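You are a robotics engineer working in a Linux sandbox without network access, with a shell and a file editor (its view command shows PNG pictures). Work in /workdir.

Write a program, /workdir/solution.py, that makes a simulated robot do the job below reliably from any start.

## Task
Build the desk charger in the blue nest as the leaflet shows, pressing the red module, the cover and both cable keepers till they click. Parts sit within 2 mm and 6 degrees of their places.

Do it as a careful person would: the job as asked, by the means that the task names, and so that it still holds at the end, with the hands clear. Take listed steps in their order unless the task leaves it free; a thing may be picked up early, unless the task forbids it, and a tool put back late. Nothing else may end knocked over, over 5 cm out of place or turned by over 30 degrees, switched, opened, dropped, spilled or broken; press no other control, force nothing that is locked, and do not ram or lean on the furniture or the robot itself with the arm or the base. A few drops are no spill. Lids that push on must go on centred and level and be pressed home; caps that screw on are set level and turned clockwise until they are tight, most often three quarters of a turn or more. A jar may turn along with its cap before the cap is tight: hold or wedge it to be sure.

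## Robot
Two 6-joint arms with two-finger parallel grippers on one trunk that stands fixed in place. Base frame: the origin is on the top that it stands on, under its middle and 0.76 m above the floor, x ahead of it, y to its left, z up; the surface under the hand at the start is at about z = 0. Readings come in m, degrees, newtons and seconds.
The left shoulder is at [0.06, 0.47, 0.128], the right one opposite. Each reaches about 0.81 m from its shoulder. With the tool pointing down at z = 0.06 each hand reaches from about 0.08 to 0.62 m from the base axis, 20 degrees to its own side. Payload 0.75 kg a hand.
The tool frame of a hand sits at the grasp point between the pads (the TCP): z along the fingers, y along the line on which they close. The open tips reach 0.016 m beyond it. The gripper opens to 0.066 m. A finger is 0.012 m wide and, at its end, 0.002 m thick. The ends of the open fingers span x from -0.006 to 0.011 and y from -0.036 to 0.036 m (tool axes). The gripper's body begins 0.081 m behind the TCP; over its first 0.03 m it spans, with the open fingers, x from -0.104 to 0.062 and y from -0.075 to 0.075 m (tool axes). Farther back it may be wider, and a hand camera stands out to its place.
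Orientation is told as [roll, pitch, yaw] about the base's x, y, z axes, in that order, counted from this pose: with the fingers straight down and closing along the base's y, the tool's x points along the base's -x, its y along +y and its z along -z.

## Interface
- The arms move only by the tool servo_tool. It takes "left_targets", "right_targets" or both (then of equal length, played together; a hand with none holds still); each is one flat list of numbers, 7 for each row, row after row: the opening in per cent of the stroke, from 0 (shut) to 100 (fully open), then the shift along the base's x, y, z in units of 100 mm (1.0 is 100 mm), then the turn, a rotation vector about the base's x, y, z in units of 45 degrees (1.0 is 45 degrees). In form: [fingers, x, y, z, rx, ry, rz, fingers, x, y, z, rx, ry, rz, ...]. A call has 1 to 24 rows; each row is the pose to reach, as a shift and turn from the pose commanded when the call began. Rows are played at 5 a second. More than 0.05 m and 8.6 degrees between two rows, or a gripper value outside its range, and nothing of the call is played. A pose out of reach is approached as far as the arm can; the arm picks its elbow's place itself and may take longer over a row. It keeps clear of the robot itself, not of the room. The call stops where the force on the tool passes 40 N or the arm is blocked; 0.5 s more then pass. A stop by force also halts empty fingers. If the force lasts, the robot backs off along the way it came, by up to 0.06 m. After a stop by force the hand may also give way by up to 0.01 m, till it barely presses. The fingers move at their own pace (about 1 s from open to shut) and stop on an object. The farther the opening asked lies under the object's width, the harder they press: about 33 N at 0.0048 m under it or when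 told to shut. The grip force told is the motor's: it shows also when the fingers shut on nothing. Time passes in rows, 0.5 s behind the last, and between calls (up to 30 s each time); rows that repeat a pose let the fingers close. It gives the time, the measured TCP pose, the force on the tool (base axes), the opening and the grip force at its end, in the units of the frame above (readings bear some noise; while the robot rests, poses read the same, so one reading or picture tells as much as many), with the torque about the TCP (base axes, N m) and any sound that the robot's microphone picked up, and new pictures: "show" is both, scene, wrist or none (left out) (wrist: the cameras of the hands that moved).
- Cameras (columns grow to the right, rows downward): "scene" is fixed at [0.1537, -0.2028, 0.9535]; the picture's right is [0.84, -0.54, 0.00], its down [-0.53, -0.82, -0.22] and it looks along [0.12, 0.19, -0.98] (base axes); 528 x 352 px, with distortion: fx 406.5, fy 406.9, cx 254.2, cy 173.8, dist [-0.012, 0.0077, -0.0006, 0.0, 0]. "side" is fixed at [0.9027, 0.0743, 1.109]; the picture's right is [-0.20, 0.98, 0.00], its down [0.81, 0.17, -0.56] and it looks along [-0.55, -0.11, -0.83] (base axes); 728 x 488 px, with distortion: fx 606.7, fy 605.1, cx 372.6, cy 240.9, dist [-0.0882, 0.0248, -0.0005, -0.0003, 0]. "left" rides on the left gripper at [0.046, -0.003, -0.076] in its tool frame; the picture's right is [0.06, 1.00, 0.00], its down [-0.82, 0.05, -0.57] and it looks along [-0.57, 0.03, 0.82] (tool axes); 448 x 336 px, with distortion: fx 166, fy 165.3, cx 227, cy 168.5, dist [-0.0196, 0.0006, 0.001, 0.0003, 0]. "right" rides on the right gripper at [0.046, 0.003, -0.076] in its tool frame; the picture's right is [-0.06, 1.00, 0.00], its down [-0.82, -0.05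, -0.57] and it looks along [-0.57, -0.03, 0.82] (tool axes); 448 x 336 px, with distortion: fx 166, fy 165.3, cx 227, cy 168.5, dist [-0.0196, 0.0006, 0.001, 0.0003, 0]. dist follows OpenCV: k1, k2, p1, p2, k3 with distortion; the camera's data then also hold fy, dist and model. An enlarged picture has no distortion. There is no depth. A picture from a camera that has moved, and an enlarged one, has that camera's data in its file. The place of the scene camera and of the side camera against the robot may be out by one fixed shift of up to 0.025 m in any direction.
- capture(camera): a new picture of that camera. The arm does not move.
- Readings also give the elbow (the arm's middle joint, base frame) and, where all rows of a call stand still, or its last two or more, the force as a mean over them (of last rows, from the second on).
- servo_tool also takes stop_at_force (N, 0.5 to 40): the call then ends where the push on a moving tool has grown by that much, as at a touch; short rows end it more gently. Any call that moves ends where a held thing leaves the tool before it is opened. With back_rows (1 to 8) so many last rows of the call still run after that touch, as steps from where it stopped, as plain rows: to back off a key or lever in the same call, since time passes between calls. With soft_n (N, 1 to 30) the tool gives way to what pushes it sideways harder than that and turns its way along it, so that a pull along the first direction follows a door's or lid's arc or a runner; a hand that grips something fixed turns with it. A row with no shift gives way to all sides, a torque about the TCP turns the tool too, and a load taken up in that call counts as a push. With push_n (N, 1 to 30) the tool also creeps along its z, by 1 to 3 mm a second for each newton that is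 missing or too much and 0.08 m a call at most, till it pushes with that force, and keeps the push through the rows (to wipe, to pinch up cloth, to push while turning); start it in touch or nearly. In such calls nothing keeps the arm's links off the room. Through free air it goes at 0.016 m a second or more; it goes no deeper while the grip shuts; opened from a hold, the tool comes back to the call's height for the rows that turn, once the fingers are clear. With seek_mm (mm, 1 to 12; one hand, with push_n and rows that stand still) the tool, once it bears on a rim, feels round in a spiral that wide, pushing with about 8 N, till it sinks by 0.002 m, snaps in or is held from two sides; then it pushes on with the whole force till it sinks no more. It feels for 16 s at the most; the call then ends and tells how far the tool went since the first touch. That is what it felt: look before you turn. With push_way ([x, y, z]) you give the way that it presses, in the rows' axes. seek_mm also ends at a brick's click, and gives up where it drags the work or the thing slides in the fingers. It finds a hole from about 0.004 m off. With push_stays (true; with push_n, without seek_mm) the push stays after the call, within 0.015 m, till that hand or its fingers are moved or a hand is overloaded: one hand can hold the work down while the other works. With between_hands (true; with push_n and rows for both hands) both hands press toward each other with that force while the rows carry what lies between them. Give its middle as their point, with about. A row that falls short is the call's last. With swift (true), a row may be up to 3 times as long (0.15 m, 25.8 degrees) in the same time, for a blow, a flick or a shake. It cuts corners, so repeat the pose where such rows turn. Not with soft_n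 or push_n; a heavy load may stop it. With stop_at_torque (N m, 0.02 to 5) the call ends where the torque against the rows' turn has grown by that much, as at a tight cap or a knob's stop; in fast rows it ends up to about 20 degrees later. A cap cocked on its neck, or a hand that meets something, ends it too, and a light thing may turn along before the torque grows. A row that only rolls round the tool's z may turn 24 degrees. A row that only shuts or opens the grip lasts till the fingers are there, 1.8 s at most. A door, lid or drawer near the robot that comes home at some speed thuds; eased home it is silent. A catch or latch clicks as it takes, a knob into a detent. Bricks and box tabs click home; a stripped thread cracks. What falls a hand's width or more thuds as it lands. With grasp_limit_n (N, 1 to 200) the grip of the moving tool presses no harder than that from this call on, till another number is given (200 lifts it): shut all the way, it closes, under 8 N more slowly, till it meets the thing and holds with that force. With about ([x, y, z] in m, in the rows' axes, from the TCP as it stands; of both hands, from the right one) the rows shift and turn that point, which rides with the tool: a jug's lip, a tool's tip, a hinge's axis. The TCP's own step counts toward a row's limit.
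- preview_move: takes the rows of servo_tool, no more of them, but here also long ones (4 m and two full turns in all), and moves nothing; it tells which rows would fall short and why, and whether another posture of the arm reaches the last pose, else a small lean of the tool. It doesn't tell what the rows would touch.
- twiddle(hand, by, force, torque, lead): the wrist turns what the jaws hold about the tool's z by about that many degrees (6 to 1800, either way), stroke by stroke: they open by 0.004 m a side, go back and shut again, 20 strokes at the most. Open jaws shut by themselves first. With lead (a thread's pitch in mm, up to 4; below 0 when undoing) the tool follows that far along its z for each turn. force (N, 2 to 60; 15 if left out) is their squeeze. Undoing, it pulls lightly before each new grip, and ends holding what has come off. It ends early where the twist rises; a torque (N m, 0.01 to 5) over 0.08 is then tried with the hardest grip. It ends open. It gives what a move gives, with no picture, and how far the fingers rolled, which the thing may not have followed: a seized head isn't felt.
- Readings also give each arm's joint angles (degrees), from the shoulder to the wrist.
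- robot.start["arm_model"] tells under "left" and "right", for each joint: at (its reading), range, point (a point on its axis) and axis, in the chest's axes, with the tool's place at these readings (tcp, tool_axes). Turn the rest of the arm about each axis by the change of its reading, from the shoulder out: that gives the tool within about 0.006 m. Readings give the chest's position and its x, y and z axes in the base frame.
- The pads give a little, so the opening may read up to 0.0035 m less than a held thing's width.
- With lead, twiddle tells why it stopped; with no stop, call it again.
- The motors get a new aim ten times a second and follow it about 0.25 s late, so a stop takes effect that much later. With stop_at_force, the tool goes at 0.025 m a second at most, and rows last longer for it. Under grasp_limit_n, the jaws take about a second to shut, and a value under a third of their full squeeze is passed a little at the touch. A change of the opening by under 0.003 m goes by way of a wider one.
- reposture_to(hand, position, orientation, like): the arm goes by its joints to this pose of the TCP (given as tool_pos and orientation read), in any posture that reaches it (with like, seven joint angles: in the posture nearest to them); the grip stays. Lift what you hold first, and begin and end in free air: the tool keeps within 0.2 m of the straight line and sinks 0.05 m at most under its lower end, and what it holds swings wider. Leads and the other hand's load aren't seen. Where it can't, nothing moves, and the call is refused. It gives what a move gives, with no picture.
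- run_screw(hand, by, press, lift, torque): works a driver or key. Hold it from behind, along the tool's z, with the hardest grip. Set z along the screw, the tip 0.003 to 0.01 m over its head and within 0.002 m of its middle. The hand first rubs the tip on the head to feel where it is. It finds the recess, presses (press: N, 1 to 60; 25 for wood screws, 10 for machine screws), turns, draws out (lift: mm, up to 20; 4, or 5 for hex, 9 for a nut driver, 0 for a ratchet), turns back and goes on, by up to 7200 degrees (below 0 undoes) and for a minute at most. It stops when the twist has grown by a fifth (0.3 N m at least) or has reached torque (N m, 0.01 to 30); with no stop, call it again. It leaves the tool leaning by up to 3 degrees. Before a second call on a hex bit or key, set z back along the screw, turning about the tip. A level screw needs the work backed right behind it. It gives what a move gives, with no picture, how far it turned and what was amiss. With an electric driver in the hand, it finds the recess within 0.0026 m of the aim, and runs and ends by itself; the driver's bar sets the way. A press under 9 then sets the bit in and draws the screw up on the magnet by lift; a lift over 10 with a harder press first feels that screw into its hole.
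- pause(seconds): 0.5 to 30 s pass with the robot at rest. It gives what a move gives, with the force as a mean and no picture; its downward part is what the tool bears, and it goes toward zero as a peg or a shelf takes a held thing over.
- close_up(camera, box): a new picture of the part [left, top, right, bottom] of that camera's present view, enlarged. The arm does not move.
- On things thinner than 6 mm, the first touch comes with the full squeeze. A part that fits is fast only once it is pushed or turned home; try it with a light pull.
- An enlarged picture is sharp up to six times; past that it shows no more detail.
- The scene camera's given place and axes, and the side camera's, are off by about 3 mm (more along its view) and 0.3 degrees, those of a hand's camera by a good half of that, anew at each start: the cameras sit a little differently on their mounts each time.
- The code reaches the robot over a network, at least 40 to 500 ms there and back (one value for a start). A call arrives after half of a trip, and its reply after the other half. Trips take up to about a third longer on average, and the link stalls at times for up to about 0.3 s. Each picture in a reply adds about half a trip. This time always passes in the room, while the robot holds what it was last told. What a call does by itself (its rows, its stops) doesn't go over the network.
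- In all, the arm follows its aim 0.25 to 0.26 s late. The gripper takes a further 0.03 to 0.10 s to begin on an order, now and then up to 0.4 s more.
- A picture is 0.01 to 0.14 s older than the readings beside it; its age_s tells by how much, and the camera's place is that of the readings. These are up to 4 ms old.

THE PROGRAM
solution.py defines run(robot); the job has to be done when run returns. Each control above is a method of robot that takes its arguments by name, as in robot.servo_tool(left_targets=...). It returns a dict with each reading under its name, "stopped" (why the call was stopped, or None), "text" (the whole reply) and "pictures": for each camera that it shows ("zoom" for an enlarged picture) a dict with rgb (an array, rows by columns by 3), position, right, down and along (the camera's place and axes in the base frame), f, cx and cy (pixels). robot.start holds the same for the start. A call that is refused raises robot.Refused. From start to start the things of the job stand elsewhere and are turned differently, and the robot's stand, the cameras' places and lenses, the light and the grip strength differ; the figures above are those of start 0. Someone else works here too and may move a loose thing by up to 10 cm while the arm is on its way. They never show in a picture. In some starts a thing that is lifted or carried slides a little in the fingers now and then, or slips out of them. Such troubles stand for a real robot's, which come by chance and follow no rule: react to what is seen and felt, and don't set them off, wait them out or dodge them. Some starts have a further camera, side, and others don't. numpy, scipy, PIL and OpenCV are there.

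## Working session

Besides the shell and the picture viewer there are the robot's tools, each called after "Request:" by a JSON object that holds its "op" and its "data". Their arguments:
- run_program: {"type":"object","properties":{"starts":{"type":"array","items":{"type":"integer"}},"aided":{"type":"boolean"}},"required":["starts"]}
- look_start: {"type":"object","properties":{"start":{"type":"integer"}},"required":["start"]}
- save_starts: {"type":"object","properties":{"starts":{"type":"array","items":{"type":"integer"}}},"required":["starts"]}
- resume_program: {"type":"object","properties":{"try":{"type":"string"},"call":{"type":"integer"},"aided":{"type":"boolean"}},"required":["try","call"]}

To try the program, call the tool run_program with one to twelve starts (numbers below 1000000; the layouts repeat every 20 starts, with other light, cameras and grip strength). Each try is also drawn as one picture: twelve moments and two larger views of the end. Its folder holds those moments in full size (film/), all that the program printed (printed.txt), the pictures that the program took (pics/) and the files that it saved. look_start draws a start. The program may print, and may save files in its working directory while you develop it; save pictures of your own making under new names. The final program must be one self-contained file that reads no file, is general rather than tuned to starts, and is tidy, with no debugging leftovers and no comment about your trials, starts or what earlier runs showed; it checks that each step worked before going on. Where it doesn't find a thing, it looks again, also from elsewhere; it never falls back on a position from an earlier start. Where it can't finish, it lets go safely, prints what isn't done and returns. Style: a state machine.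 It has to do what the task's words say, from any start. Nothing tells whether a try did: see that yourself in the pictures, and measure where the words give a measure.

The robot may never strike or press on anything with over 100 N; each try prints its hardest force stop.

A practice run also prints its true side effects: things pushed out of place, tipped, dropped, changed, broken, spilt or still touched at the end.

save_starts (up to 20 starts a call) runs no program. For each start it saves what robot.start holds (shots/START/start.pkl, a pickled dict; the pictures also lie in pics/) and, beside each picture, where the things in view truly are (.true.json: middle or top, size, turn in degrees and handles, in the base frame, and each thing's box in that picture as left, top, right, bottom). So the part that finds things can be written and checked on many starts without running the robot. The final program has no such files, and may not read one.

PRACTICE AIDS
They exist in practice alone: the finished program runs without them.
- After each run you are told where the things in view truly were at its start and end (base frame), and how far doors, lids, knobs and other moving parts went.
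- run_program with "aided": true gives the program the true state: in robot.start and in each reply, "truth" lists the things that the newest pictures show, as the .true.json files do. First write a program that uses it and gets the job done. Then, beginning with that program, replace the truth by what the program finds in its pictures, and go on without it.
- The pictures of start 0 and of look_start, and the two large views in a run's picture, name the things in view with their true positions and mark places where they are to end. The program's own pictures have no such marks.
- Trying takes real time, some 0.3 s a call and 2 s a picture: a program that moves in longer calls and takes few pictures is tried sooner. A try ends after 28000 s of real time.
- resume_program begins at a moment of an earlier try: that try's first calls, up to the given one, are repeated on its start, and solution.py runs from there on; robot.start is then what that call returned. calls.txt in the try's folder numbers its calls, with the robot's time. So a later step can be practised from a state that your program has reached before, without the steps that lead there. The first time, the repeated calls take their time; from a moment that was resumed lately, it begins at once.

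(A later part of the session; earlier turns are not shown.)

```bash
cd /workdir && cat src/k_job.py
```

```text
# ---------------------------------------------------------------- the job

class Pecks:
    """Chooses where to try a hole next, from where the part has landed in vain."""

    GRID = np.stack(np.mgrid[-3:3.01:0.15, -3:3.01:0.15], -1)

    def __init__(self):
        self.odds, self.count = np.exp(-np.linalg.norm(self.GRID, axis=2) / 0.45), 0
        self.drift = np.zeros(2)

    def wish(self):
        """The spot, from the believed seat, where the hole most likely is."""
        chance = cv2.GaussianBlur(self.odds, (0, 0), 3)
        return self.GRID[np.unravel_index(chance.argmax(), chance.shape)]

    def aim(self):
        """Where to aim, given how the arm has drifted on its way down."""
        return np.r_[self.wish() - self.drift, 0]

    def missed(self, landing):
        """Takes in that the part did not go home where it landed."""
        self.count += 1
        self.drift += np.clip(landing[:2] - self.wish(), -2, 2) / min(self.count + 1, 4)
        self.odds *= 1 - 0.8 * np.exp(-(np.abs(self.GRID - landing[:2]).max(2) / 0.55) ** 4)


class Job:
    """The state machine. Each state is a method that returns the next one.

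    At first:        withdraw > survey
    For each step:   find > choose > pick > carry > align > insert > check > accept
    At the end:      inspect > finish > report
    Not in sight:    find > search > find
    For a new grasp: carry > put_down > find
    No click yet:    check > press > accept
    After Trouble:   recover > review > inspect > find, or after too much of it give_up > finish
    """

    SQUEEZE, MOST_TROUBLES, MOST_PICKS = 28, 10, 14

    def __init__(self, robot):
        self.bench = Bench(robot)
        self.part = self.plan = self.origin = self.pecks = None
        self.troubles, self.picks = collections.Counter(), collections.Counter()
        self.spoilt, self.clicked, self.looks, self.shaken = [], set(), 0, False
        self.hints = {}  # for a part: how far from its believed place it may lie, and the trust in its believed turn
        self.state = self.withdraw

    def run(self):
        """Goes from state to state; a fit that breaks down on a picture counts as trouble too."""
        while self.state:
            try:
                self.state = self.state()
            except (Trouble, ValueError, IndexError, cv2.error) as trouble:
                print(f'{self.step.name}: {trouble}')
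                self.troubles[self.step.name] += 1
                self.state = self.after_trouble()

    def after_trouble(self):
        """The state that follows when the present one has failed."""
        if self.state in (self.give_up, self.finish):
            return self.report
        if self.troubles[self.step.name] > self.MOST_TROUBLES:
            return self.give_up
        return self.state if self.state in (self.withdraw, self.survey) else self.recover

    @property
    def left(self):
        """The steps that are not done."""
        return [step for step in STEPS if step.name not in self.bench.fitted]

    @property
    def step(self):
        return (self.left or STEPS[-1:])[0]

    def base(self, step):
        return self.bench.fitted.get(step.base, self.bench.nest)

    def seats(self, step, ways_round=NEST.twins):
        """The poses in which a step's part is in its place; in the nest it may go either way round."""
        base = self.base(step)
        return [base.pose @ twin @ step.seat for twin in (ways_round if base.kind is NEST else [np.eye(4)])]

    def seat(self, step=None, part=None):
        """The part's seat, turned as near to the part as it may be."""
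        step, part = step or self.step, part or self.part
        T = self.plan.goal if part.holder and self.plan.final else part.pose
        return min((twin_near(step.kind, seat, T) for seat in self.seats(step)), key=lambda seat: angle(seat @ inv(T)))

    def misfit(self, step=None, part=None):
        """The step from the seat to the part, in the seat's axes."""
        part = part or self.part
        seat, middle = self.seat(step, part), shift(*part.kind.model.middle)
        return both(seat).T @ gap(part.pose @ middle, seat @ middle)

    def sits(self, step=None, part=None, high=0.0):
        """Whether the part is believed to be in its seat, or at most that much over it."""
        part = part or self.part
        misfit = self.misfit(step, part) / (2 if part in self.clicked else 1)
        misfit[2] -= np.clip(misfit[2], 0, high)
        return np.linalg.norm(misfit[:3]) < 1.8 and np.linalg.norm(misfit[3:5 if part.kind is GUIDE else 6]) < 5.5

    def strays(self):
        """The parts of later steps that have come to lie on the work."""
        return [part for part in self.bench.loose() if part.kind is not self.step.kind and self.bench.over_nest(part)
                and not any(self.sits(step, part, step.proud) for step in self.left if step.kind is part.kind)]

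    def tool_for(self, T):
        """The tool's pose that puts the held part at T."""
        return T @ inv(self.part.local)

    def withdraw(self):
        """Takes both arms out of the fixed cameras' view."""
        for arm in self.bench.arms:
            arm.anchor()
            if abs(arm.joints[0]) < 140:
                arm.follow([arm.joints - (0, 4, 0, 0, 0, 0), arm.folded(max(abs(arm.joints[0]), 50)), arm.folded(150)])
        return self.survey

    def survey(self):
        """Finds the tray, the nest and the parts with a fixed camera."""
        bench = self.bench
        camera = bench.overheads[self.troubles[self.step.name] % len(bench.overheads)]
        view = camera.panorama(bench.robot, WORK_AREA, 1.5)
        bench.find_fixture(view, bench.tray)
        view = bench.balance(view)
        bench.find_fixture(view, bench.nest)
        bench.use(bench.nearest_arm(bench.nest.middle))
        bench.scan(view)
        return self.find

    def find(self):
        """Measures the next part with the hand's camera, or first one that is in its way."""
        bench, step = self.bench, self.step
        rivals = self.strays() or [part for part in bench.loose() if part.kind is step.kind]
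        if not rivals:
            return self.search
        self.part = part = self.part if self.part in rivals else rivals[0]
        place = part.middle
        bench.use(bench.nearest_arm(place))
        if not bench.locate(part, place, *self.hints.pop(part, (14, 0.0))):
            part.local = shift(*(place - part.middle)) @ part.local
            bench.refute(part)
            return self.search if part.kind is step.kind else self.find
        if part.kind is not step.kind:
            return self.choose if part in self.strays() else self.find
        self.looks = 0
        if self.sits(high=step.proud):
            return self.press if step.press and part not in self.clicked else self.accept
        return self.choose

    def search(self):
        """Looks for the next part once more: twice from above, in each half of the nest, then from other places."""
        bench, number = self.bench, self.looks
        self.looks += 1
        if number in (2, 3):
            part = next(part for part in bench.missing if part.kind is self.step.kind)
            half = apply(bench.nest.pose, 35 * SIDES[number - 2] * X)
            bench.enter(part, part.kind.resting(np.eye(3), half, NEST_FLOOR), bench.nest)
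            self.part, self.hints[part] = part, (48, 0.0)
            return self.find
        view = bench.overview(max(number - 3, 0))
        if view is None:
            self.looks = 0
            self.troubles[self.step.name] += 4
            raise Trouble('it is nowhere to be seen')
        if view.source is bench.overheads[0]:
            bench.find_nest(view, 160)
        bench.scan(view, self.step.kind)
        return self.find

    def choose(self):
        """Chooses the arm, the grasp and the goal; a grasp that has failed is shunned."""
        bench, part, step = self.bench, self.part, self.step

        def penalties(arm, tools):
            cost = np.full(len(tools), 0.0 if arm is bench.arm else 0.4)
            for tool in self.spoilt:
                cost += 1.5 * (np.linalg.norm(tools[:, :3, :3] - tool[:3, :3], axis=(1, 2)) < 0.5)
            return cost

        self.picks[step.name] += 1
        if self.picks[step.name] > self.MOST_PICKS:
            return self.give_up
        room, astray = bench.room(part), part.kind is not step.kind
        if astray:
            seats = table_stops(room, part.kind, [part.middle])
        else:
            seats = self.seats(step, self.handy_ways_round() if step.kind is HOUSING else None)
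        for _ in range(4):  # a flat part may lie in one of the tray's shallow pockets
            for spare in (PICK_SPARE, 3.5):
                self.plan = plan_transfer(bench.arms, part.kind, part.pose, seats, room, spare, penalties)
                if self.plan:
                    self.plan = self.plan._replace(final=self.plan.final and not astray)
                    bench.use(self.plan.arm)
                    return self.pick
            room.lower(1.2)
        raise Trouble('there is no way to take hold of it')

    def handy_ways_round(self):
        """The ways round in the nest that leave the hand most room to bring the module in."""
        bench, costs = self.bench, []
        module = next((part for part in bench.loose() if part.kind is MODULE), None)
        if module is None:
            return NEST.twins
        for twin in NEST.twins:
            built = {'nest': Thing(NEST, bench.nest.pose @ twin)}
            for step in itertools.takewhile(lambda step: step.kind is not MODULE, STEPS):
                built[step.name] = Thing(step.kind, built[step.base].pose @ step.seat)
            gone = [thing.kind for thing in built.values()] + [MODULE]
            things = [*built.values()] + [part for part in bench.loose() if part.kind not in gone]
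            seats = [built[step.base].pose @ step.seat for step in STEPS if step.kind is MODULE]
            plan = plan_transfer(bench.arms, MODULE, module.pose, seats, Room(bench.tray, things, bench.clutter))
            costs.append(plan.cost if plan else np.inf)
        return [twin for twin, cost in zip(NEST.twins, costs) if cost <= min(costs) + 0.1]

    def pick(self):
        """Takes hold of the part, lifts it and measures how it sits in the fingers."""
        bench, part, plan = self.bench, self.part, self.plan
        arm, size = bench.arm, part.kind.model.size

        def above(height):
            tool = part.pose @ plan.grip
            return shift(*unit(Z - tool[2, 1] * tool[:3, 1]) * height) @ tool

        arm.opening = min(plan.width + plan.spare, Arm.STROKE)
        self.spoilt.append(above(0))
        bench.go(above(32))
        if not bench.track(bench.picture(part.middle, 1.1 * size + 12), part, sliding(2, 3), 0.4 * part.kind.contrast):
            raise Trouble('it is no longer where it was seen')
        self.origin = part.pose
        if bench.over_nest(part):
            self.origin = part.kind.resting(part.pose[:3, :3], free_spots(bench.room(), part.kind, [part.middle])[0], 0)
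        for height, stride, tolerance in ((16, 5, (1.5, 1.5, 3)), (0, 3, (1.2, 1.2, 0.7))):
            arm.glide(above(height), stride)
            arm.settle(above(height), tolerance, 3)
            if np.linalg.norm(gap(above(height), arm.pose)[:3]) > 4.5:
                raise Trouble('something is in the way of the fingers')
        arm.grip(0, grasp_limit_n=self.SQUEEZE)
        if not -4 < arm.width - plan.width < 2.5:
            if arm.width < 1.5:
                bench.refute(part)
            arm.grip(plan.width + plan.spare)
            raise Trouble('the fingers did not close on it as planned')
        bench.belief.hand(part, arm)
        self.clicked.discard(part)
        self.centre_in_pads(np.array([0.4, 2, 0.3, 4, 1.5, 4]))
        arm.glide(raised(arm.pose, 12), 4, free=False)
        arm.glide(raised(arm.pose, 22))
        self.check_hold(bench.picture(part.middle, 1.1 * size + 10))
        self.spoilt.pop()
        return self.carry

    def centre_in_pads(self, slack):
        """Takes in that the pads have moved the part by about the slack, and hold it square between them."""
        part, belief = self.part, self.bench.belief
        belief.loosen([part], slack)
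        closing = part.local[:3, :3] @ self.plan.grip[:3, 1]
        grip = self.plan.grip[:3, 3] + self.plan.grip[:3, :3] @ TIP
        R = aligning(closing, Y) @ part.local[:3, :3]
        square = pose(R, apply(part.local, grip) * (1, 0, 1) - R @ grip)
        tool = Thing(None, np.eye(4), part.holder)
        belief.assume(part, tool, part.holder.pose @ square, (ANY, 0.25, ANY, 1.5, ANY, 1.0))

    def holding(self):
        return bool(self.part and self.part.holder) and self.bench.arm.width > self.plan.width - 5

    def check_hold(self, view):
        """Makes sure that the part is still held, and measures where."""
        if not self.holding():
            raise Trouble('it has slipped out of the fingers')
        if not self.bench.track(view, self.part, np.array([2, 0.2, 3.5, 1.2, 3, 1.2]), need=0.35):
            raise Trouble('it is not in the fingers as it should be')

    def hover(self):
        """How high over its seat the part is brought; a large one has to clear what lies beside the nest."""
        return max(self.step.sink + 26, (64 - self.seat()[2, 3]) * (self.step.kind in SHELLS))

    def carry(self):
        """Brings the part over its goal."""
        self.pecks = Pecks()
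        over = raised(self.seat(), self.hover()) if self.plan.final else raised(self.plan.goal, 26)
        self.bench.go(self.tool_for(over))
        return self.align if self.plan.final else self.put_down

    def put_down(self):
        """Sets the part on the table, to be taken up anew."""
        bench, part, goal = self.bench, self.part, self.plan.goal
        try:
            self.check_hold(bench.picture(part.middle, 1.1 * part.kind.model.size + 10))
        except Trouble:
            if not self.holding():
                raise
        bench.arm.glide(self.tool_for(raised(goal, 4)), 5, free=False)
        bench.arm.glide(self.tool_for(raised(goal, -1)), 1.5, free=False)
        self.let_go(PICK_SPARE)
        self.hints[part] = 18, 0.17
        return self.review if self.shaken else self.find

    def let_go(self, spare):
        """Stops pushing, opens the fingers by the spare and lifts the hand."""
        bench, arm = self.bench, self.bench.arm
        bench.belief.hand(self.part, None)
        arm.relax()
        arm.grip(self.plan.width + min(spare, self.plan.spare))
        arm.glide(raised(arm.pose, 12), 3, free=False)
        arm.glide(raised(arm.pose, 16))

    def look_at_seat(self, margin):
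        """Measures the held part and the work in one picture, and tells if the work was seen."""
        model, seat = self.part.kind.model, self.seat()
        between = (self.part.middle + apply(seat, model.middle)) / 2
        view = self.bench.picture(between, max(0.9 * model.size, 45) + margin)
        self.check_hold(view)
        return self.bench.track_work(view)

    def align(self):
        """Brings the part close over its seat. A large one hides that, so it is first held to either side."""
        arm, sink, large, seen = self.bench.arm, self.step.sink, self.step.kind in SHELLS, False
        for aside in (0, 50, -50) if large else (0,):
            over = self.tool_for(self.seat() @ shift(0, aside, self.hover()))
            if np.linalg.norm(gap(over, arm.pose)[:3]) > 8 and np.isfinite(arm.strain(over)):
                arm.glide(over, 15)
            seen |= self.look_at_seat(85)
        if seen:
            if large:
                arm.glide(self.tool_for(raised(self.seat(), self.hover() - 6)), 10)
            arm.glide(self.tool_for(raised(self.seat(), sink + 4)), 5)
            if self.look_at_seat(40) or large:
                return self.insert
        raise Trouble('its place is not where it was')

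    def insert(self):
        """Lowers the part once, and pushes it home if it goes in."""
        bench, step, arm, pecks = self.bench, self.step, self.bench.arm, self.pecks
        clicks = bench.robot.clicks

        def over_seat(height):
            return self.tool_for(self.seat() @ shift(*pecks.aim() + height * Z))

        arm.glide(over_seat(step.sink + 2.5), 2, free=False)
        arm.settle(over_seat(step.sink + 2.5), (0.6, 0.6, 1.5), 1)
        arm.glide(over_seat(step.sink - 3.5), 1, free=False)
        if step.kind is COVER:
            self.rub(clicks)
        if not self.holding():
            raise Trouble('it has slipped out of the fingers')
        landing = self.misfit()
        if landing[2] > step.sink + 12:
            self.spoilt.append(self.origin @ self.plan.grip)
            raise Trouble('it cannot be brought down to its place')
        entered = landing[2] < step.sink - 1.2 or bench.robot.clicks > clicks
        if entered:
            arm.glide(self.tool_for(raised(self.seat(), -1)), 1.5, free=False)
            for force in (3, 6) if step.press else (3,):
                if bench.robot.clicks == clicks:
                    arm.bear_down(force)
        if step.press and bench.robot.clicks > clicks:
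            self.let_go(SEAT_SPARE)
            if bench.robot.clicks > clicks:
                self.clicked.add(self.part)
            return self.check
        pecks.missed(landing)
        if entered or step.kind is COVER or pecks.count % 3 == 0:
            bench.belief.loosen([self.part], np.array([0.2, 0.1, 0.4, 0.5, 2.5, 0.5]), PAD)
            bench.shake_work()
            self.look_at_seat(40)
            misfit = self.misfit()
            if misfit[2] < (-1.8 if step.press else -4.5):
                raise Trouble('it has shifted in the fingers')
            if misfit[2] < max(step.proud / 2, step.sink - 5, 1.2) and np.linalg.norm(misfit[:2]) < 3:
                self.let_go(SEAT_SPARE)
                return self.check
            if entered:
                arm.glide(raised(arm.pose, max(step.sink + 2 - misfit[2], 2)), 2, free=False)
        if pecks.count >= 24:
            self.spoilt.append(self.origin @ self.plan.grip)
            raise Trouble('it does not go in')
        if pecks.count % 6:
            return self.insert
        arm.glide(raised(arm.pose, 12), 3, free=False)
        return self.align

    def rub(self, clicks):
        """Works the cover to and fro on top of the blocks, so that its end walls drop into their grooves."""
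        arm, wish, drift = self.bench.arm, self.pecks.wish(), np.zeros(2)
        phases = np.linspace(0, 2 * np.pi, 19)[1:]
        direction = Y if self.pecks.count % 2 else X
        for sweep in (0.7, -1.5, 1.5, -2.2):
            height = self.misfit()[2]
            if self.bench.robot.clicks > clicks or height < 0.5 or not self.holding():
                return
            middle = self.seat() @ shift(*wish - drift, height)
            way = [middle @ shift(*sweep * np.sin(a) * direction) @ turn(Z, 3 * np.sin(3 * a)) for a in phases]
            arm.follow(arm.aim(np.array([self.tool_for(T) for T in way])), free=False, force=5)
            drift += 0.6 * np.clip(self.misfit()[:2] - wish, -2, 2)

    def press(self):
        """Pushes the part with the shut fingers till it clicks."""
        bench, arm, part = self.bench, self.bench.arm, self.part
        self.picks[self.step.name] += 1
        point, clicks = apply(part.pose, self.step.press), bench.robot.clicks
        heading, leans = np.degrees(np.arctan2(*(point - arm.shoulder)[1::-1])), np.repeat((0, 8, 16, 24), 2)
        R = np.array([rot(Z * heading) @ rot(Y * -lean) @ rot(Z * (yaw_of(part.pose) - heading + 90 + 180 * k)) @ DOWN
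                      for k, lean in enumerate(leans)])
        tools = pose(R, point - R @ TIP)
        tool = tools[(arm.strain(tools) + (leans / 16) ** 2 + np.abs(arm.aim(tools) - arm.joints)[:, 5] / 400).argmin()]
        arm.opening = 0
        bench.go(raised(tool, 15))
        arm.glide(raised(tool, 3), 4)
        arm.settle(raised(tool, 3), (0.6, 0.6, 1.5), 2)
        arm.glide(raised(tool, -2), 1.5, free=False)
        for force in (5, 10, 16, 22, 28):
            if bench.robot.clicks > clicks or arm.bear_down(force):
                break
        arm.glide(raised(tool, 8), 3, free=False)
        if bench.robot.clicks > clicks:
            self.clicked.add(part)
        arm.opening = Arm.STROKE
        arm.glide(raised(tool, 30))
        self.measure()
        if not self.sits() or (part not in self.clicked and self.misfit()[2] > 0.7):
            return self.choose
        return self.accept

    def measure(self):
        """Measures the part against the work from two sides."""
        bench, part, views, seen = self.bench, self.part, [], []
        bench.belief.loosen([part], spread(0.7, 1.5))
        bench.shake_work()
        size = part.kind.model.size
        for _ in range(2):
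            views.append(bench.view_of(part.middle, 125 + 0.4 * size, max(size, 50) + 35, views))
            if not bench.track_work(views[-1]):
                raise Trouble('the work is not where it was')
            seen.append(bench.track(views[-1], part, spread(1.5, 4), need=0.35))
        if not any(seen):
            self.hints[part] = 45, 0.0
            raise Trouble('it is not where it was let go')

    def check(self):
        """Makes sure that the part sits in its place, and has clicked if it should."""
        step = self.step
        self.measure()
        if step.press and self.part not in self.clicked and self.sits(high=step.proud):
            return self.press
        if not self.sits():
            raise Trouble('it does not sit in its place')
        return self.accept

    def accept(self):
        """Counts the step as done. Before the cover hides the parts, and at the end, all are inspected."""
        bench, step = self.bench, self.step
        play = 0.5, 0.5, 0.3, 0.5, 0.5, 10 if step.kind is GUIDE else 1
        bench.belief.assume(self.part, self.base(step), self.seat(), play)
        bench.mark_fitted(step, self.part)
        self.part, self.spoilt = None, []
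        return self.inspect if self.step.kind is COVER or bench.built_on(step.name) or not self.left else self.find

    def inspect(self):
        """Makes sure that the fitted parts which can be seen still sit in their places."""
        bench, views, missed = self.bench, [], collections.Counter()
        shut = 'top cover' in bench.fitted
        doubtful = [step for step in STEPS if step.name in bench.fitted and (step.kind in (COVER, KEEPER) or not shut)]
        while doubtful and len(views) < 3:
            views.append(bench.view_of(bench.nest.middle + 20 * Z, 150, 140, views))
            for step in list(doubtful) if bench.track_work(views[-1]) else ():
                part = bench.fitted[step.name]
                if bench.showing(views[-1], part) > 1.5 * part.kind.model.size:
                    along = [bench.fitted[name] for name in bench.built_on(step.name)]
                    slack = spread(2.5, 2.5) if step.kind is HOUSING else spread(0.5, 1.5)
                    if bench.track(views[-1], part, slack, 0.3, along) and self.sits(step, part):
                        doubtful.remove(step)
                    missed[step.name] += 1
        for step in [step for step in doubtful if missed[step.name] > 1][:1]:
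            print(f'{step.name}: it may have come loose')
            self.troubles[step.name] += 1
            if self.troubles[step.name] <= 3:
                self.part = bench.mark_loose(step.name)
        return self.find if self.left else self.finish

    def recover(self):
        """Lifts the hand clear; what it still holds goes back to where it came from."""
        bench, arm, part = self.bench, self.bench.arm, self.part
        self.shaken = True
        if part and part.holder and not self.holding():
            bench.belief.hand(part, None)
            part.local = part.kind.resting(part.local[:3, :3], part.middle, float(bench.room(part).height(part.middle)))
            self.hints[part] = 45, 0.0
        if arm.pose[2, 3] < 110:
            arm.glide(raised(arm.pose, 30), 4, free=False)
        if self.holding():
            self.plan = self.plan._replace(goal=self.origin, final=False)
            return self.carry
        return self.review

    def review(self):
        """Finds the nest and the loose things anew."""
        bench = self.bench
        view = bench.overview(0)
        bench.find_nest(view, 160)
        bench.scan(view)
        bench.use(bench.nearest_arm(bench.nest.middle))
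        bench.find_nest()
        self.shaken = False
        return self.inspect

    def give_up(self):
        """Puts back what the hand holds."""
        if self.holding():
            self.bench.go(self.tool_for(raised(self.origin, 25)))
            self.bench.arm.glide(self.tool_for(self.origin), 3, free=False)
            self.let_go(PICK_SPARE)
        return self.finish

    def finish(self):
        """Takes both hands clear of the work."""
        for arm in self.bench.arms:
            self.bench.park(arm)
        return self.report

    def report(self):
        """Tells what is not done."""
        done = [step for step in STEPS if step.name in self.bench.fitted]
        silent = [step for step in done if step.press and self.bench.fitted[step.name] not in self.clicked]
        for heading, steps in (('Not fitted', self.left), ('In place, but not heard to click', silent)):
            if steps:
                print(f'{heading}: ' + ', '.join(step.name for step in steps))
        if not self.left and not silent:
            print('The charger is built.')


def run(robot):
    Job(robot).run()
```

```bash
cd /workdir && cat src/j_bench.py
```

```text
# ---------------------------------------------------------------- moving and looking

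def spread(mm, degrees):
    """Standard deviations for the six parts of a step."""
    return np.array([mm] * 3 + [degrees] * 3, float)


def sliding(mm, degrees):
    """The spread of a thing that stays on its level."""
    return np.array([mm, mm, 0.05 * mm, 0.05 * degrees, 0.05 * degrees, degrees])


def raised(T, height):
    return shift(0, 0, height) @ T


ANY, CLUTTER_TOP, BENCH_HALF_WIDTH = 1e3, 45, 345
WORK_AREA = box((70, 590), (-420, 400), (0,), None).points


class Bench:
    """The robot, and the things on the table as far as they are known."""

    def __init__(self, robot):
        self.robot, self.belief = Link(robot), Belief()
        self.arms = [Arm(self.robot, side) for side in ('left', 'right')]
        for arm in self.arms:
            self.belief.admit(arm, arm.SPREAD)
            self.belief.admit(arm.camera, spread(1.6, 0.2))
        pictures = robot.start['pictures']
        self.overheads = [Camera(name, pictures[name], camera_pose(pictures[name]))
                          for name in ('scene', 'side') if name in pictures]
        for camera in self.overheads:
            self.belief.admit(camera, spread(15, 0.3))
        self.tray, self.nest = Thing(TRAY, np.eye(4)), Thing(NEST, np.eye(4))
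        self.parts, self.missing = [], [Thing(step.kind, np.eye(4)) for step in STEPS]
        self.fitted, self.riders, self.refuted = {}, {}, []
        self.unexplained, self.clutter = None, np.zeros(Room.SHAPE, np.float32)

    def room(self, *without):
        return Room(self.tray, [t for t in [self.nest] + self.parts if t not in without and not t.holder], self.clutter)

    def work(self):
        """The nest and what is fitted in it."""
        return [self.nest, *self.fitted.values()]

    def loose(self):
        """The parts that are known to lie somewhere, neither fitted nor held."""
        return [part for part in self.parts if part not in self.work() and not part.holder]

    def over_nest(self, part):
        return (np.abs(apply(inv(self.nest.pose), part.middle)[:2]) < (68, 40)).all()

    def built_on(self, name):
        """The names of the parts that are fitted to this one, or to those."""
        names = [name]
        for step in STEPS:
            if step.base in names and step.name in self.fitted:
                names.append(step.name)
        return names[1:]

    def mark_loose(self, name):
        """Counts a part as loose again. What is built on it rides along till it is back in place."""
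        part = self.fitted.pop(name)
        for other in self.built_on(name):
            rider = self.riders[other] = self.fitted.pop(other)
            rider.holder, rider.local = part, inv(part.pose) @ rider.pose
            self.belief.admit(rider, spread(0, 0))
        return part

    def mark_fitted(self, step, part):
        """Counts a part as fitted, and with it those that rode on it."""
        self.fitted[step.name] = part
        for name, rider in list(self.riders.items()):
            if rider.holder is part:
                rider.holder, rider.local = None, rider.pose
                self.belief.admit(rider, spread(30, 10))
                self.belief.assume(rider, part, rider.pose, spread(0.4, 0.7))
                self.fitted[name] = self.riders.pop(name)

    def go(self, goal):
        """Takes the working arm's tool to a pose in free air."""
        self.travel(self.arm, self.arm.aim(goal))

    def travel(self, arm, joints):
        """Takes an arm to these joint readings, over all that is in the way."""
        if arm.adrift:
            arm.anchor()
        load = [apply(t.local, t.kind.model.point[::7]) for t in self.parts if t.holder is arm]
        arm.follow(route(arm, joints, self.room(), *load))

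    def park(self, arm):
        if abs(arm.joints[0]) < 140:
            self.travel(arm, arm.folded(150))

    def use(self, arm):
        """Makes this the working arm; the other one gets out of the way."""
        for other in self.arms:
            if other is not arm:
                self.park(other)
        self.arm = arm
        if not arm.calibrated:
            self.calibrate()

    def nearest_arm(self, point):
        """The arm to look at a point with; the working one if it is near enough."""
        return min(self.arms, key=lambda arm: np.linalg.norm((point - arm.shoulder)[:2]) - 70 * (arm is self.arm))

    def picture(self, point, field):
        """The working hand's view of a field that wide round a point."""
        arm = self.arm
        picture = arm.camera.close_up(self.robot, point, field)
        self.belief.age(arm)
        return View(picture, arm.camera.pose, arm.camera)

    def view_of(self, point, distance, field, earlier=()):
        """Goes where the hand's camera sees the point, from another side than in the earlier views, and looks."""
        rays = [unit(point - view.camera[:3, 3]) for view in earlier]
        room = self.room()
        for farther in (0, 30, 70):
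            tool = vantage(self.arm, point, distance + farther, room, rays)
            if tool is not None:
                self.arm.opening = Arm.STROKE
                self.go(tool)
                return self.picture(point, field)
        raise Trouble('there is no place to look from')

    def shade(self, view, thing):
        """Tells the view where its camera is, and what may stand before the thing."""
        view.refresh()
        eye, middle, arm = view.camera[:3, 3], thing.middle, view.source.holder
        fingers = arm.fingers() if arm and thing.kind not in FINGERS.values() else []
        view.blockers = [(finger.kind.model, finger.pose) for finger in fingers]
        for other in [self.tray, self.nest] + self.parts:
            share = np.clip((other.middle - eye) @ (middle - eye) / ((middle - eye) @ (middle - eye)), 0, 1)
            distance = np.linalg.norm(eye + share * (middle - eye) - other.middle)
            if other is not thing and distance < (other.kind.model.size + thing.kind.model.size) / 2:
                view.blockers.append((other.kind.model, other.pose))

    def track(self, view, thing, slack=None, need=0.4, along=()):
        """Corrects the belief by a view of a thing, and tells if it was seen.

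        It may have moved by about the slack, and then the things in along have moved with it.
        """
        belief, camera, model = self.belief, view.source, thing.kind.model
        need *= thing.kind.contrast if thing.holder else 1
        self.shade(view, thing)

        def sighted(*slack):
            T, support, info = belief.sight(view, camera, thing, *slack)
            return support, T, tempered(info, model, T, view.camera[:3, 3])

        def merit(support, T, info):
            return support - 0.06 - 0.01 * belief.surprise(thing, camera, T, info, slack) ** 2

        found = sighted()
        if slack is not None:
            wider = sighted(slack)
            if merit(*wider) > found[0]:
                found = wider
        support, T, info = found
        if support < need:
            return False
        if belief.surprise(thing, camera, T, info) > 4.5:
            if slack is None:
                return False
            firm = 4 * np.linalg.inv(belief.doubt(thing, camera, spread(0.05, 0.05)))
            unmoved = fit(model, thing.pose, [view], (1.6, 1.0), (thing.pose, firm))[1]
            if unmoved > merit(*found):
                return unmoved >= need
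            belief.loosen(list(dict.fromkeys([thing, *along])), slack)
        belief.relate(thing, camera, T, info)
        return True

    def showing(self, view, thing):
        """The length of the thing's edges that the view shows."""
        self.shade(view, thing)
        contour = Contour(view, thing.kind.model, thing.pose)
        if len(contour.index) <= 5:
            return 0.0
        contour.lay(thing.pose)
        return contour.length

    def track_work(self, view):
        """Corrects the belief about the nest and the large parts in it, and tells if they were seen."""
        lengths = {thing: self.showing(view, thing) for thing in self.work() if thing.kind.model.size > 60}
        seen = False
        for thing in sorted(lengths, key=lengths.get, reverse=True):
            if lengths[thing] > 90 and not (thing.kind is BOARD and 'top cover' in self.fitted):
                slack = sliding(2, 1.5) if not seen and lengths[thing] > 0.6 * max(lengths.values()) else None
                seen |= (seen or slack is not None) and self.track(view, thing, slack, along=self.work())
        return seen

    def adopt(self, thing, views, sightings):
        """Starts the belief about a thing afresh from its sightings in the latest views."""
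        model = thing.kind.model
        thing.local = sightings[-1].T
        self.belief.admit(thing, spread(30, 10))
        for view, seen in zip(views, sightings):
            T, _, info = fit(model, seen.T, [view], (1.0,), (seen.T, np.diag(1 / spread(1, 2) ** 2)))
            info = tempered(info + np.diag(1 / spread(5, 5) ** 2), model, T, view.camera[:3, 3])
            if view is not views[-1]:
                info = np.linalg.solve(np.eye(6) + info @ np.diag(spread(1.2, 0.5) ** 2), info)
            self.belief.relate(thing, view.source, view.source.pose @ inv(views[-1].camera) @ T, info)
        self.ground(thing)

    def ground(self, thing, tolerance=(3.0, 9.0)):
        """Takes in that a thing lies flat on the table, if it seems to."""
        kind, T = thing.kind, thing.pose
        up = max((twin[:3, :3] @ axis for twin in kind.twins for axis in kind.rests), key=lambda axis: T[2, :3] @ axis)
        if kind is GUIDE and abs(up[2]) < 0.5:
            up = unit(T[2, :3] * (1, 1, 0))
        flat = kind.resting(aligning(T[:3, :3] @ up, Z) @ T[:3, :3], thing.middle, 0)
        miss = gap(flat, T)
        if abs(miss[2]) < tolerance[0] and np.linalg.norm(miss[3:]) < tolerance[1]:
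            tilt = 0.03 if kind in (NEST, TRAY) else 2.0 if kind is GUIDE and up[2] > 0.5 else 0.7
            self.belief.assume(thing, WORLD, flat, (ANY, ANY, 0.15, tilt, tilt, ANY))

    def balance(self, view):
        """Learns a camera's colour cast from the grey tray, and returns the view without it."""
        self.shade(view, self.tray)
        top = apply(self.tray.pose, TRAY.model.skin[TRAY.model.skin_normal[:, 2] > 0.9][::20])
        pixels = view.project(top[view.free(top)])[0]
        if len(pixels) < 50:
            return view
        grey = np.median(view.sample(view.rgb, pixels[None])[0], axis=0)
        change = np.clip((0.985, 1, 1.015) * grey[1:2] / grey, 0.9, 1.1).astype(np.float32)
        view.source.gain = view.source.gain * change
        return View(dict(view.picture, rgb=view.picture['rgb'] * change), view.camera, view.source)

    def calibrate(self):
        """Learns the working arm's errors from views of the nest, the tray and its own fingers."""
        arm, tray, views = self.arm, self.tray, []
        self.find_nest()
        for finger in arm.fingers():
            views = views or [self.picture(apply(arm.pose, (0, 0, -4)), 76)]
            self.track(views[0], finger, need=0.3)
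        for _ in range(3):
            views.append(self.view_of(self.nest.middle, 175, 175, views[1:]))
            if not self.track(views[-1], self.nest, need=0.35):
                self.find_nest()
        view = self.view_of(tray.middle, 270, 400)
        self.shade(view, tray)
        T, support, info = self.belief.sight(view, arm.camera, tray, sliding(4, 1))
        if support > 0.5:
            self.belief.relate(tray, arm.camera, T, tempered(info, TRAY.model, T, view.camera[:3, 3]))
        self.balance(view)
        arm.calibrated = True

    def find_nest(self, view=None, reach=125):
        """Finds the nest, by default with the hand's camera, and with it what is fitted in it."""
        nest, belief = self.nest, self.belief
        view = view or self.view_of(nest.middle, 250, 330)
        self.shade(view, nest)
        others = [blocker for blocker in view.blockers if blocker[0] not in [part.kind.model for part in self.work()]]

        def judged(T):
            motion = T @ inv(nest.pose)
            view.blockers = others + [(part.kind.model, motion @ part.pose) for part in self.fitted.values()]
            T, _, info = fit(NEST.model, T, [view], (4, 2.5, 1.6, 1.0), (T, np.diag(1 / spread(5, 2) ** 2)))
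            return Sighting(view, NEST.model, T), info

        view.blockers = others
        firmness = (0, 0, 1, 99, 99, 0) if view.source in self.overheads else (0,) * 6
        poses = [s.T for s in recognise(view, NEST, nest.middle, reach, None, firmness)[:3]] + [nest.pose]
        best, info = max((judged(twin_near(NEST, T, nest.pose)) for T in poses), key=lambda rival: rival[0].score)
        if best.support < 0.4 or best.colour < 0.6:
            raise Trouble('the nest is not where it was')
        info = tempered(info, NEST.model, best.T, view.camera[:3, 3])
        if not self.arm.calibrated or belief.surprise(nest, view.source, best.T, info) > 4.5:
            moved = best.T @ inv(nest.pose)
            for thing in self.work():
                thing.local = moved @ thing.local
            belief.loosen(self.work(), spread(30, 10))
            self.shake_work()
        belief.relate(nest, view.source, best.T, info)
        self.ground(nest, (40, 15))

    def shake_work(self):
        """Allows that the fitted parts have moved within their play."""
        for first in range(1, min(len(self.work()), 3)):
            self.belief.loosen(self.work()[first:], sliding(0.3, 0.3))

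    def locate(self, part, place, reach, trust):
        """Looks at a place from two sides or more, and tells whether the part lies there.

        trust: how much it counts that the part is believed to be turned as it is.
        """
        kind, model = part.kind, part.kind.model
        unsure = [other for other in filter(self.over_nest, self.parts) if other.kind is GUIDE or other in self.loose()]
        room, views, rivals = self.room(part, *unsure), [], []
        likes = [other for other in self.fitted.values() if other.kind is kind]
        fallen = model.size < 60 and (reach > 20 or self.over_nest(part))
        for count in range(1, 5):
            part.local = shift(*(place - part.middle)) @ part.local
            views.append(self.view_of(place, 125 + 0.45 * model.size, 1.1 * model.size + 2 * reach, views))
            self.shade(views[-1], part)
            found = recognise(views[-1], kind, place, reach, room)
            found += recognise_fallen(views[-1], kind, place, reach, room) if fallen else []
            fresh = [seen.T for seen in sorted(found, key=lambda seen: -seen.score)
                     if not any(self.overlap(other, apply(seen.T, model.middle), kind) for other in likes)]
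            earlier = [rival[-1].T for _, rival in rivals]
            rivals = weighed(views, kind, fresh[:3] + earlier + fresh[3:], part.pose, trust)
            merit, best = rivals[0] if rivals else (0, [])
            need = max([0.54 if kind in SHELLS else 0.42] + [0.72 * seen.support for seen in best])
            good = [(view, seen) for view, seen in zip(views, best)
                    if seen.support > need and seen.colour > 0.55 and not room.buries(model, seen.T)]
            if not good or good[-1][0] is not views[-1]:
                if count - len(good) > 1:
                    return False
                continue
            if not fallen or best[-1].score > 0.15:
                place, reach = apply(best[-1].T, model.middle), 7
            clear = len(good) > 1 and (len(rivals) < 2 or merit - rivals[1][0] > 0.15)
            if clear or count == 4 and len(good) >= (2 if fallen else 1):
                self.adopt(part, *zip(*good))
                return True
        return False

    def find_fixture(self, view, fixture):
        """Finds the tray or the nest in a top view."""
        kind, rivals = fixture.kind, []
        view.refresh()
        for place in likely_places(view, kind, 5):
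            near = view.crop(place, kind.model.size + 170)
            rivals += recognise(near, kind, place, 55, None, (0, 0, 0, 99, 99, 0))[:1]
            if rivals and rivals[-1].support > 0.55:
                break
        best = max(rivals, key=lambda rival: rival.support, default=None)
        if best is None or best.support < 0.35:
            raise Trouble('the tray or the nest is not in sight')
        fixture.local = best.T
        self.belief.admit(fixture, spread(30, 10))
        self.belief.assume(fixture, view.source, best.T, (1.5, 1.5, 4, 0.3, 0.3, 0.3))
        self.ground(fixture, (60, 15))

    def overview(self, number):
        """A top view: first from each fixed camera, then from a hand over each part of the table; at last None."""
        if number < len(self.overheads):
            for arm in self.arms:
                self.park(arm)
            view = self.overheads[number].panorama(self.robot, WORK_AREA, 1.5)
            self.track(view, self.tray, need=0.3)
            return self.balance(view)
        for x, y in list(itertools.product((480, 350, 220), (-180, 0, 180)))[number - len(self.overheads):]:
            place = np.array([x, self.tray.middle[1] + y, 0])
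            self.use(self.nearest_arm(place))
            view = self.view_of(place, 270, 280)
            return top_view([view.picture], view.source, place + box(120, 130, (0,), None).points, 1.5)
        return None

    def lose(self, part):
        """Counts a part as missing."""
        self.parts.remove(part)
        self.missing.append(part)

    def refute(self, part):
        """Takes in that the part is not where it seemed to be."""
        self.refuted.append((part.kind, part.middle))
        self.lose(part)

    def judge(self, view, part):
        """How well a view bears out that a part lies near where it is believed to be."""
        self.shade(view, part)
        near = view.crop(part.middle, part.kind.model.size + 30)
        return Sighting(near, part.kind.model, self.belief.sight(near, view.source, part, sliding(1, 2))[0])

    def scan(self, view, wanted=None):
        """Checks the loose parts that a top view shows, and looks in it for the missing ones.

        wanted: a kind that is favoured, and for which others of its looks may have been mistaken.
        """
        view.refresh()
        for part in self.loose():
            seen = self.judge(view, part)
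            doubtful = seen.support < 0.3 or seen.colour < 0.4 or (part.kind in LOOK_ALIKE and wanted in LOOK_ALIKE)
            if doubtful and seen.share > 0.7 and not self.over_nest(part):
                self.lose(part)
        spots = view.on_level(np.moveaxis(np.indices(view.shape[::-1])[::-1], 0, -1), 0)
        strange = foreign(view, self.tray) & (self.room().fence(spots) > 0)
        for thing in [self.nest] + self.parts:
            strange &= ~silhouette(view, apply(thing.pose, thing.kind.model.hull), 3)
        for large in (True, False, False):
            kinds = dict.fromkeys(part.kind for part in self.missing if (part.kind.model.size > 60) == large)
            offers = [offer for kind in kinds for offer in self.offers(view, kind, strange)]
            for _, kind, T in sorted(offers, key=lambda offer: -offer[0] - 0.2 * (offer[1] is wanted)):
                part = next((part for part in self.missing if part.kind is kind), None)
                hull = apply(T, kind.model.hull)
                if part and not any(self.overlap(other, apply(T, kind.model.middle), kind) for other in self.parts):
                    self.enter(part, T, view.source)
                    strange &= ~silhouette(view, hull, 3)
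        if view.source in self.overheads:
            self.unexplained = view, strange
        self.map_clutter()

    def map_clutter(self):
        """Works out how high unknown things may stand, from the patches that nothing explains in the last top view."""
        view, strange = self.unexplained
        view.refresh()
        for part in self.loose():
            strange &= ~silhouette(view, apply(part.pose, part.kind.model.hull), 3)
        patches = cv2.morphologyEx(strange.astype(np.uint8), cv2.MORPH_OPEN, np.ones((7, 7)))
        labels = cv2.connectedComponents(patches)[1]
        bulky = np.isin(labels, labels[cv2.erode(patches, np.ones((15, 15))) > 0]).astype(np.uint8)
        cells = np.float32([(0, 0), (500, 0), (0, 500)])
        self.clutter = np.zeros(Room.SHAPE, np.float32)
        for height in range(3, CLUTTER_TOP + 1, 3):
            pixels = view.project(np.c_[cells[:, ::-1] + Room.CORNER + 0.5, [height] * 3])[0]
            warp = cv2.getAffineTransform(np.float32(pixels), cells)
            self.clutter[cv2.warpAffine(bulky, warp, Room.SHAPE[::-1]) > 0] = height

    @staticmethod
    def overlap(thing, middle, kind):
        """Whether a part of this kind, with its middle there, would be inside the thing."""
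        model, local = thing.kind.model, apply(inv(thing.pose), middle)
        return np.linalg.norm(local - np.clip(local, model.low, model.high)) < 0.16 * kind.model.size

    def enter(self, part, T, camera):
        """Takes in that a missing part seems to be at this pose."""
        part.local = T
        self.belief.admit(part, spread(30, 10))
        self.belief.assume(part, camera, T, spread(1.5, 4))
        self.missing.remove(part)
        self.parts.append(part)

    def offers(self, view, kind, strange):
        """Scores, with kind and pose, for where a missing part may be among the strange pixels of a top view."""
        size, room, offers, sure = kind.model.size, self.room(), [], []
        for place in likely_places(view, kind, 7, strange if size < 60 else None):
            self.shade(view, Thing(kind, shift(*(place - kind.model.middle))))
            doubts = sum(other is kind and np.linalg.norm((spot - place)[:2]) < 20 for other, spot in self.refuted)
            for seen in recognise(view.crop(place, size + 40), kind, place, 10, room, (0, 0, 1, 0.2, 0.2, 0))[:2]:
                inner, near, far = (silhouette(view, apply(seen.T, kind.model.hull), margin) for margin in (-1, 2, 8))
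                if seen.support > 0.3 and seen.colour > 0.5 and abs(place[1] - self.tray.middle[1]) < BENCH_HALF_WIDTH:
                    alone = (strange[inner].mean() if size < 60 else 0.5) - 1.5 * strange[far & ~near].mean()
                    offers.append((seen.score + 0.4 * alone - 0.25 * doubts, kind, seen.T))
                    if offers[-1][0] > 0.65 and all(np.linalg.norm(seen.T[:3, 3] - spot) > size for spot in sure):
                        sure.append(seen.T[:3, 3])
            if len(sure) >= sum(part.kind is kind for part in self.missing):
                break
        return offers
```

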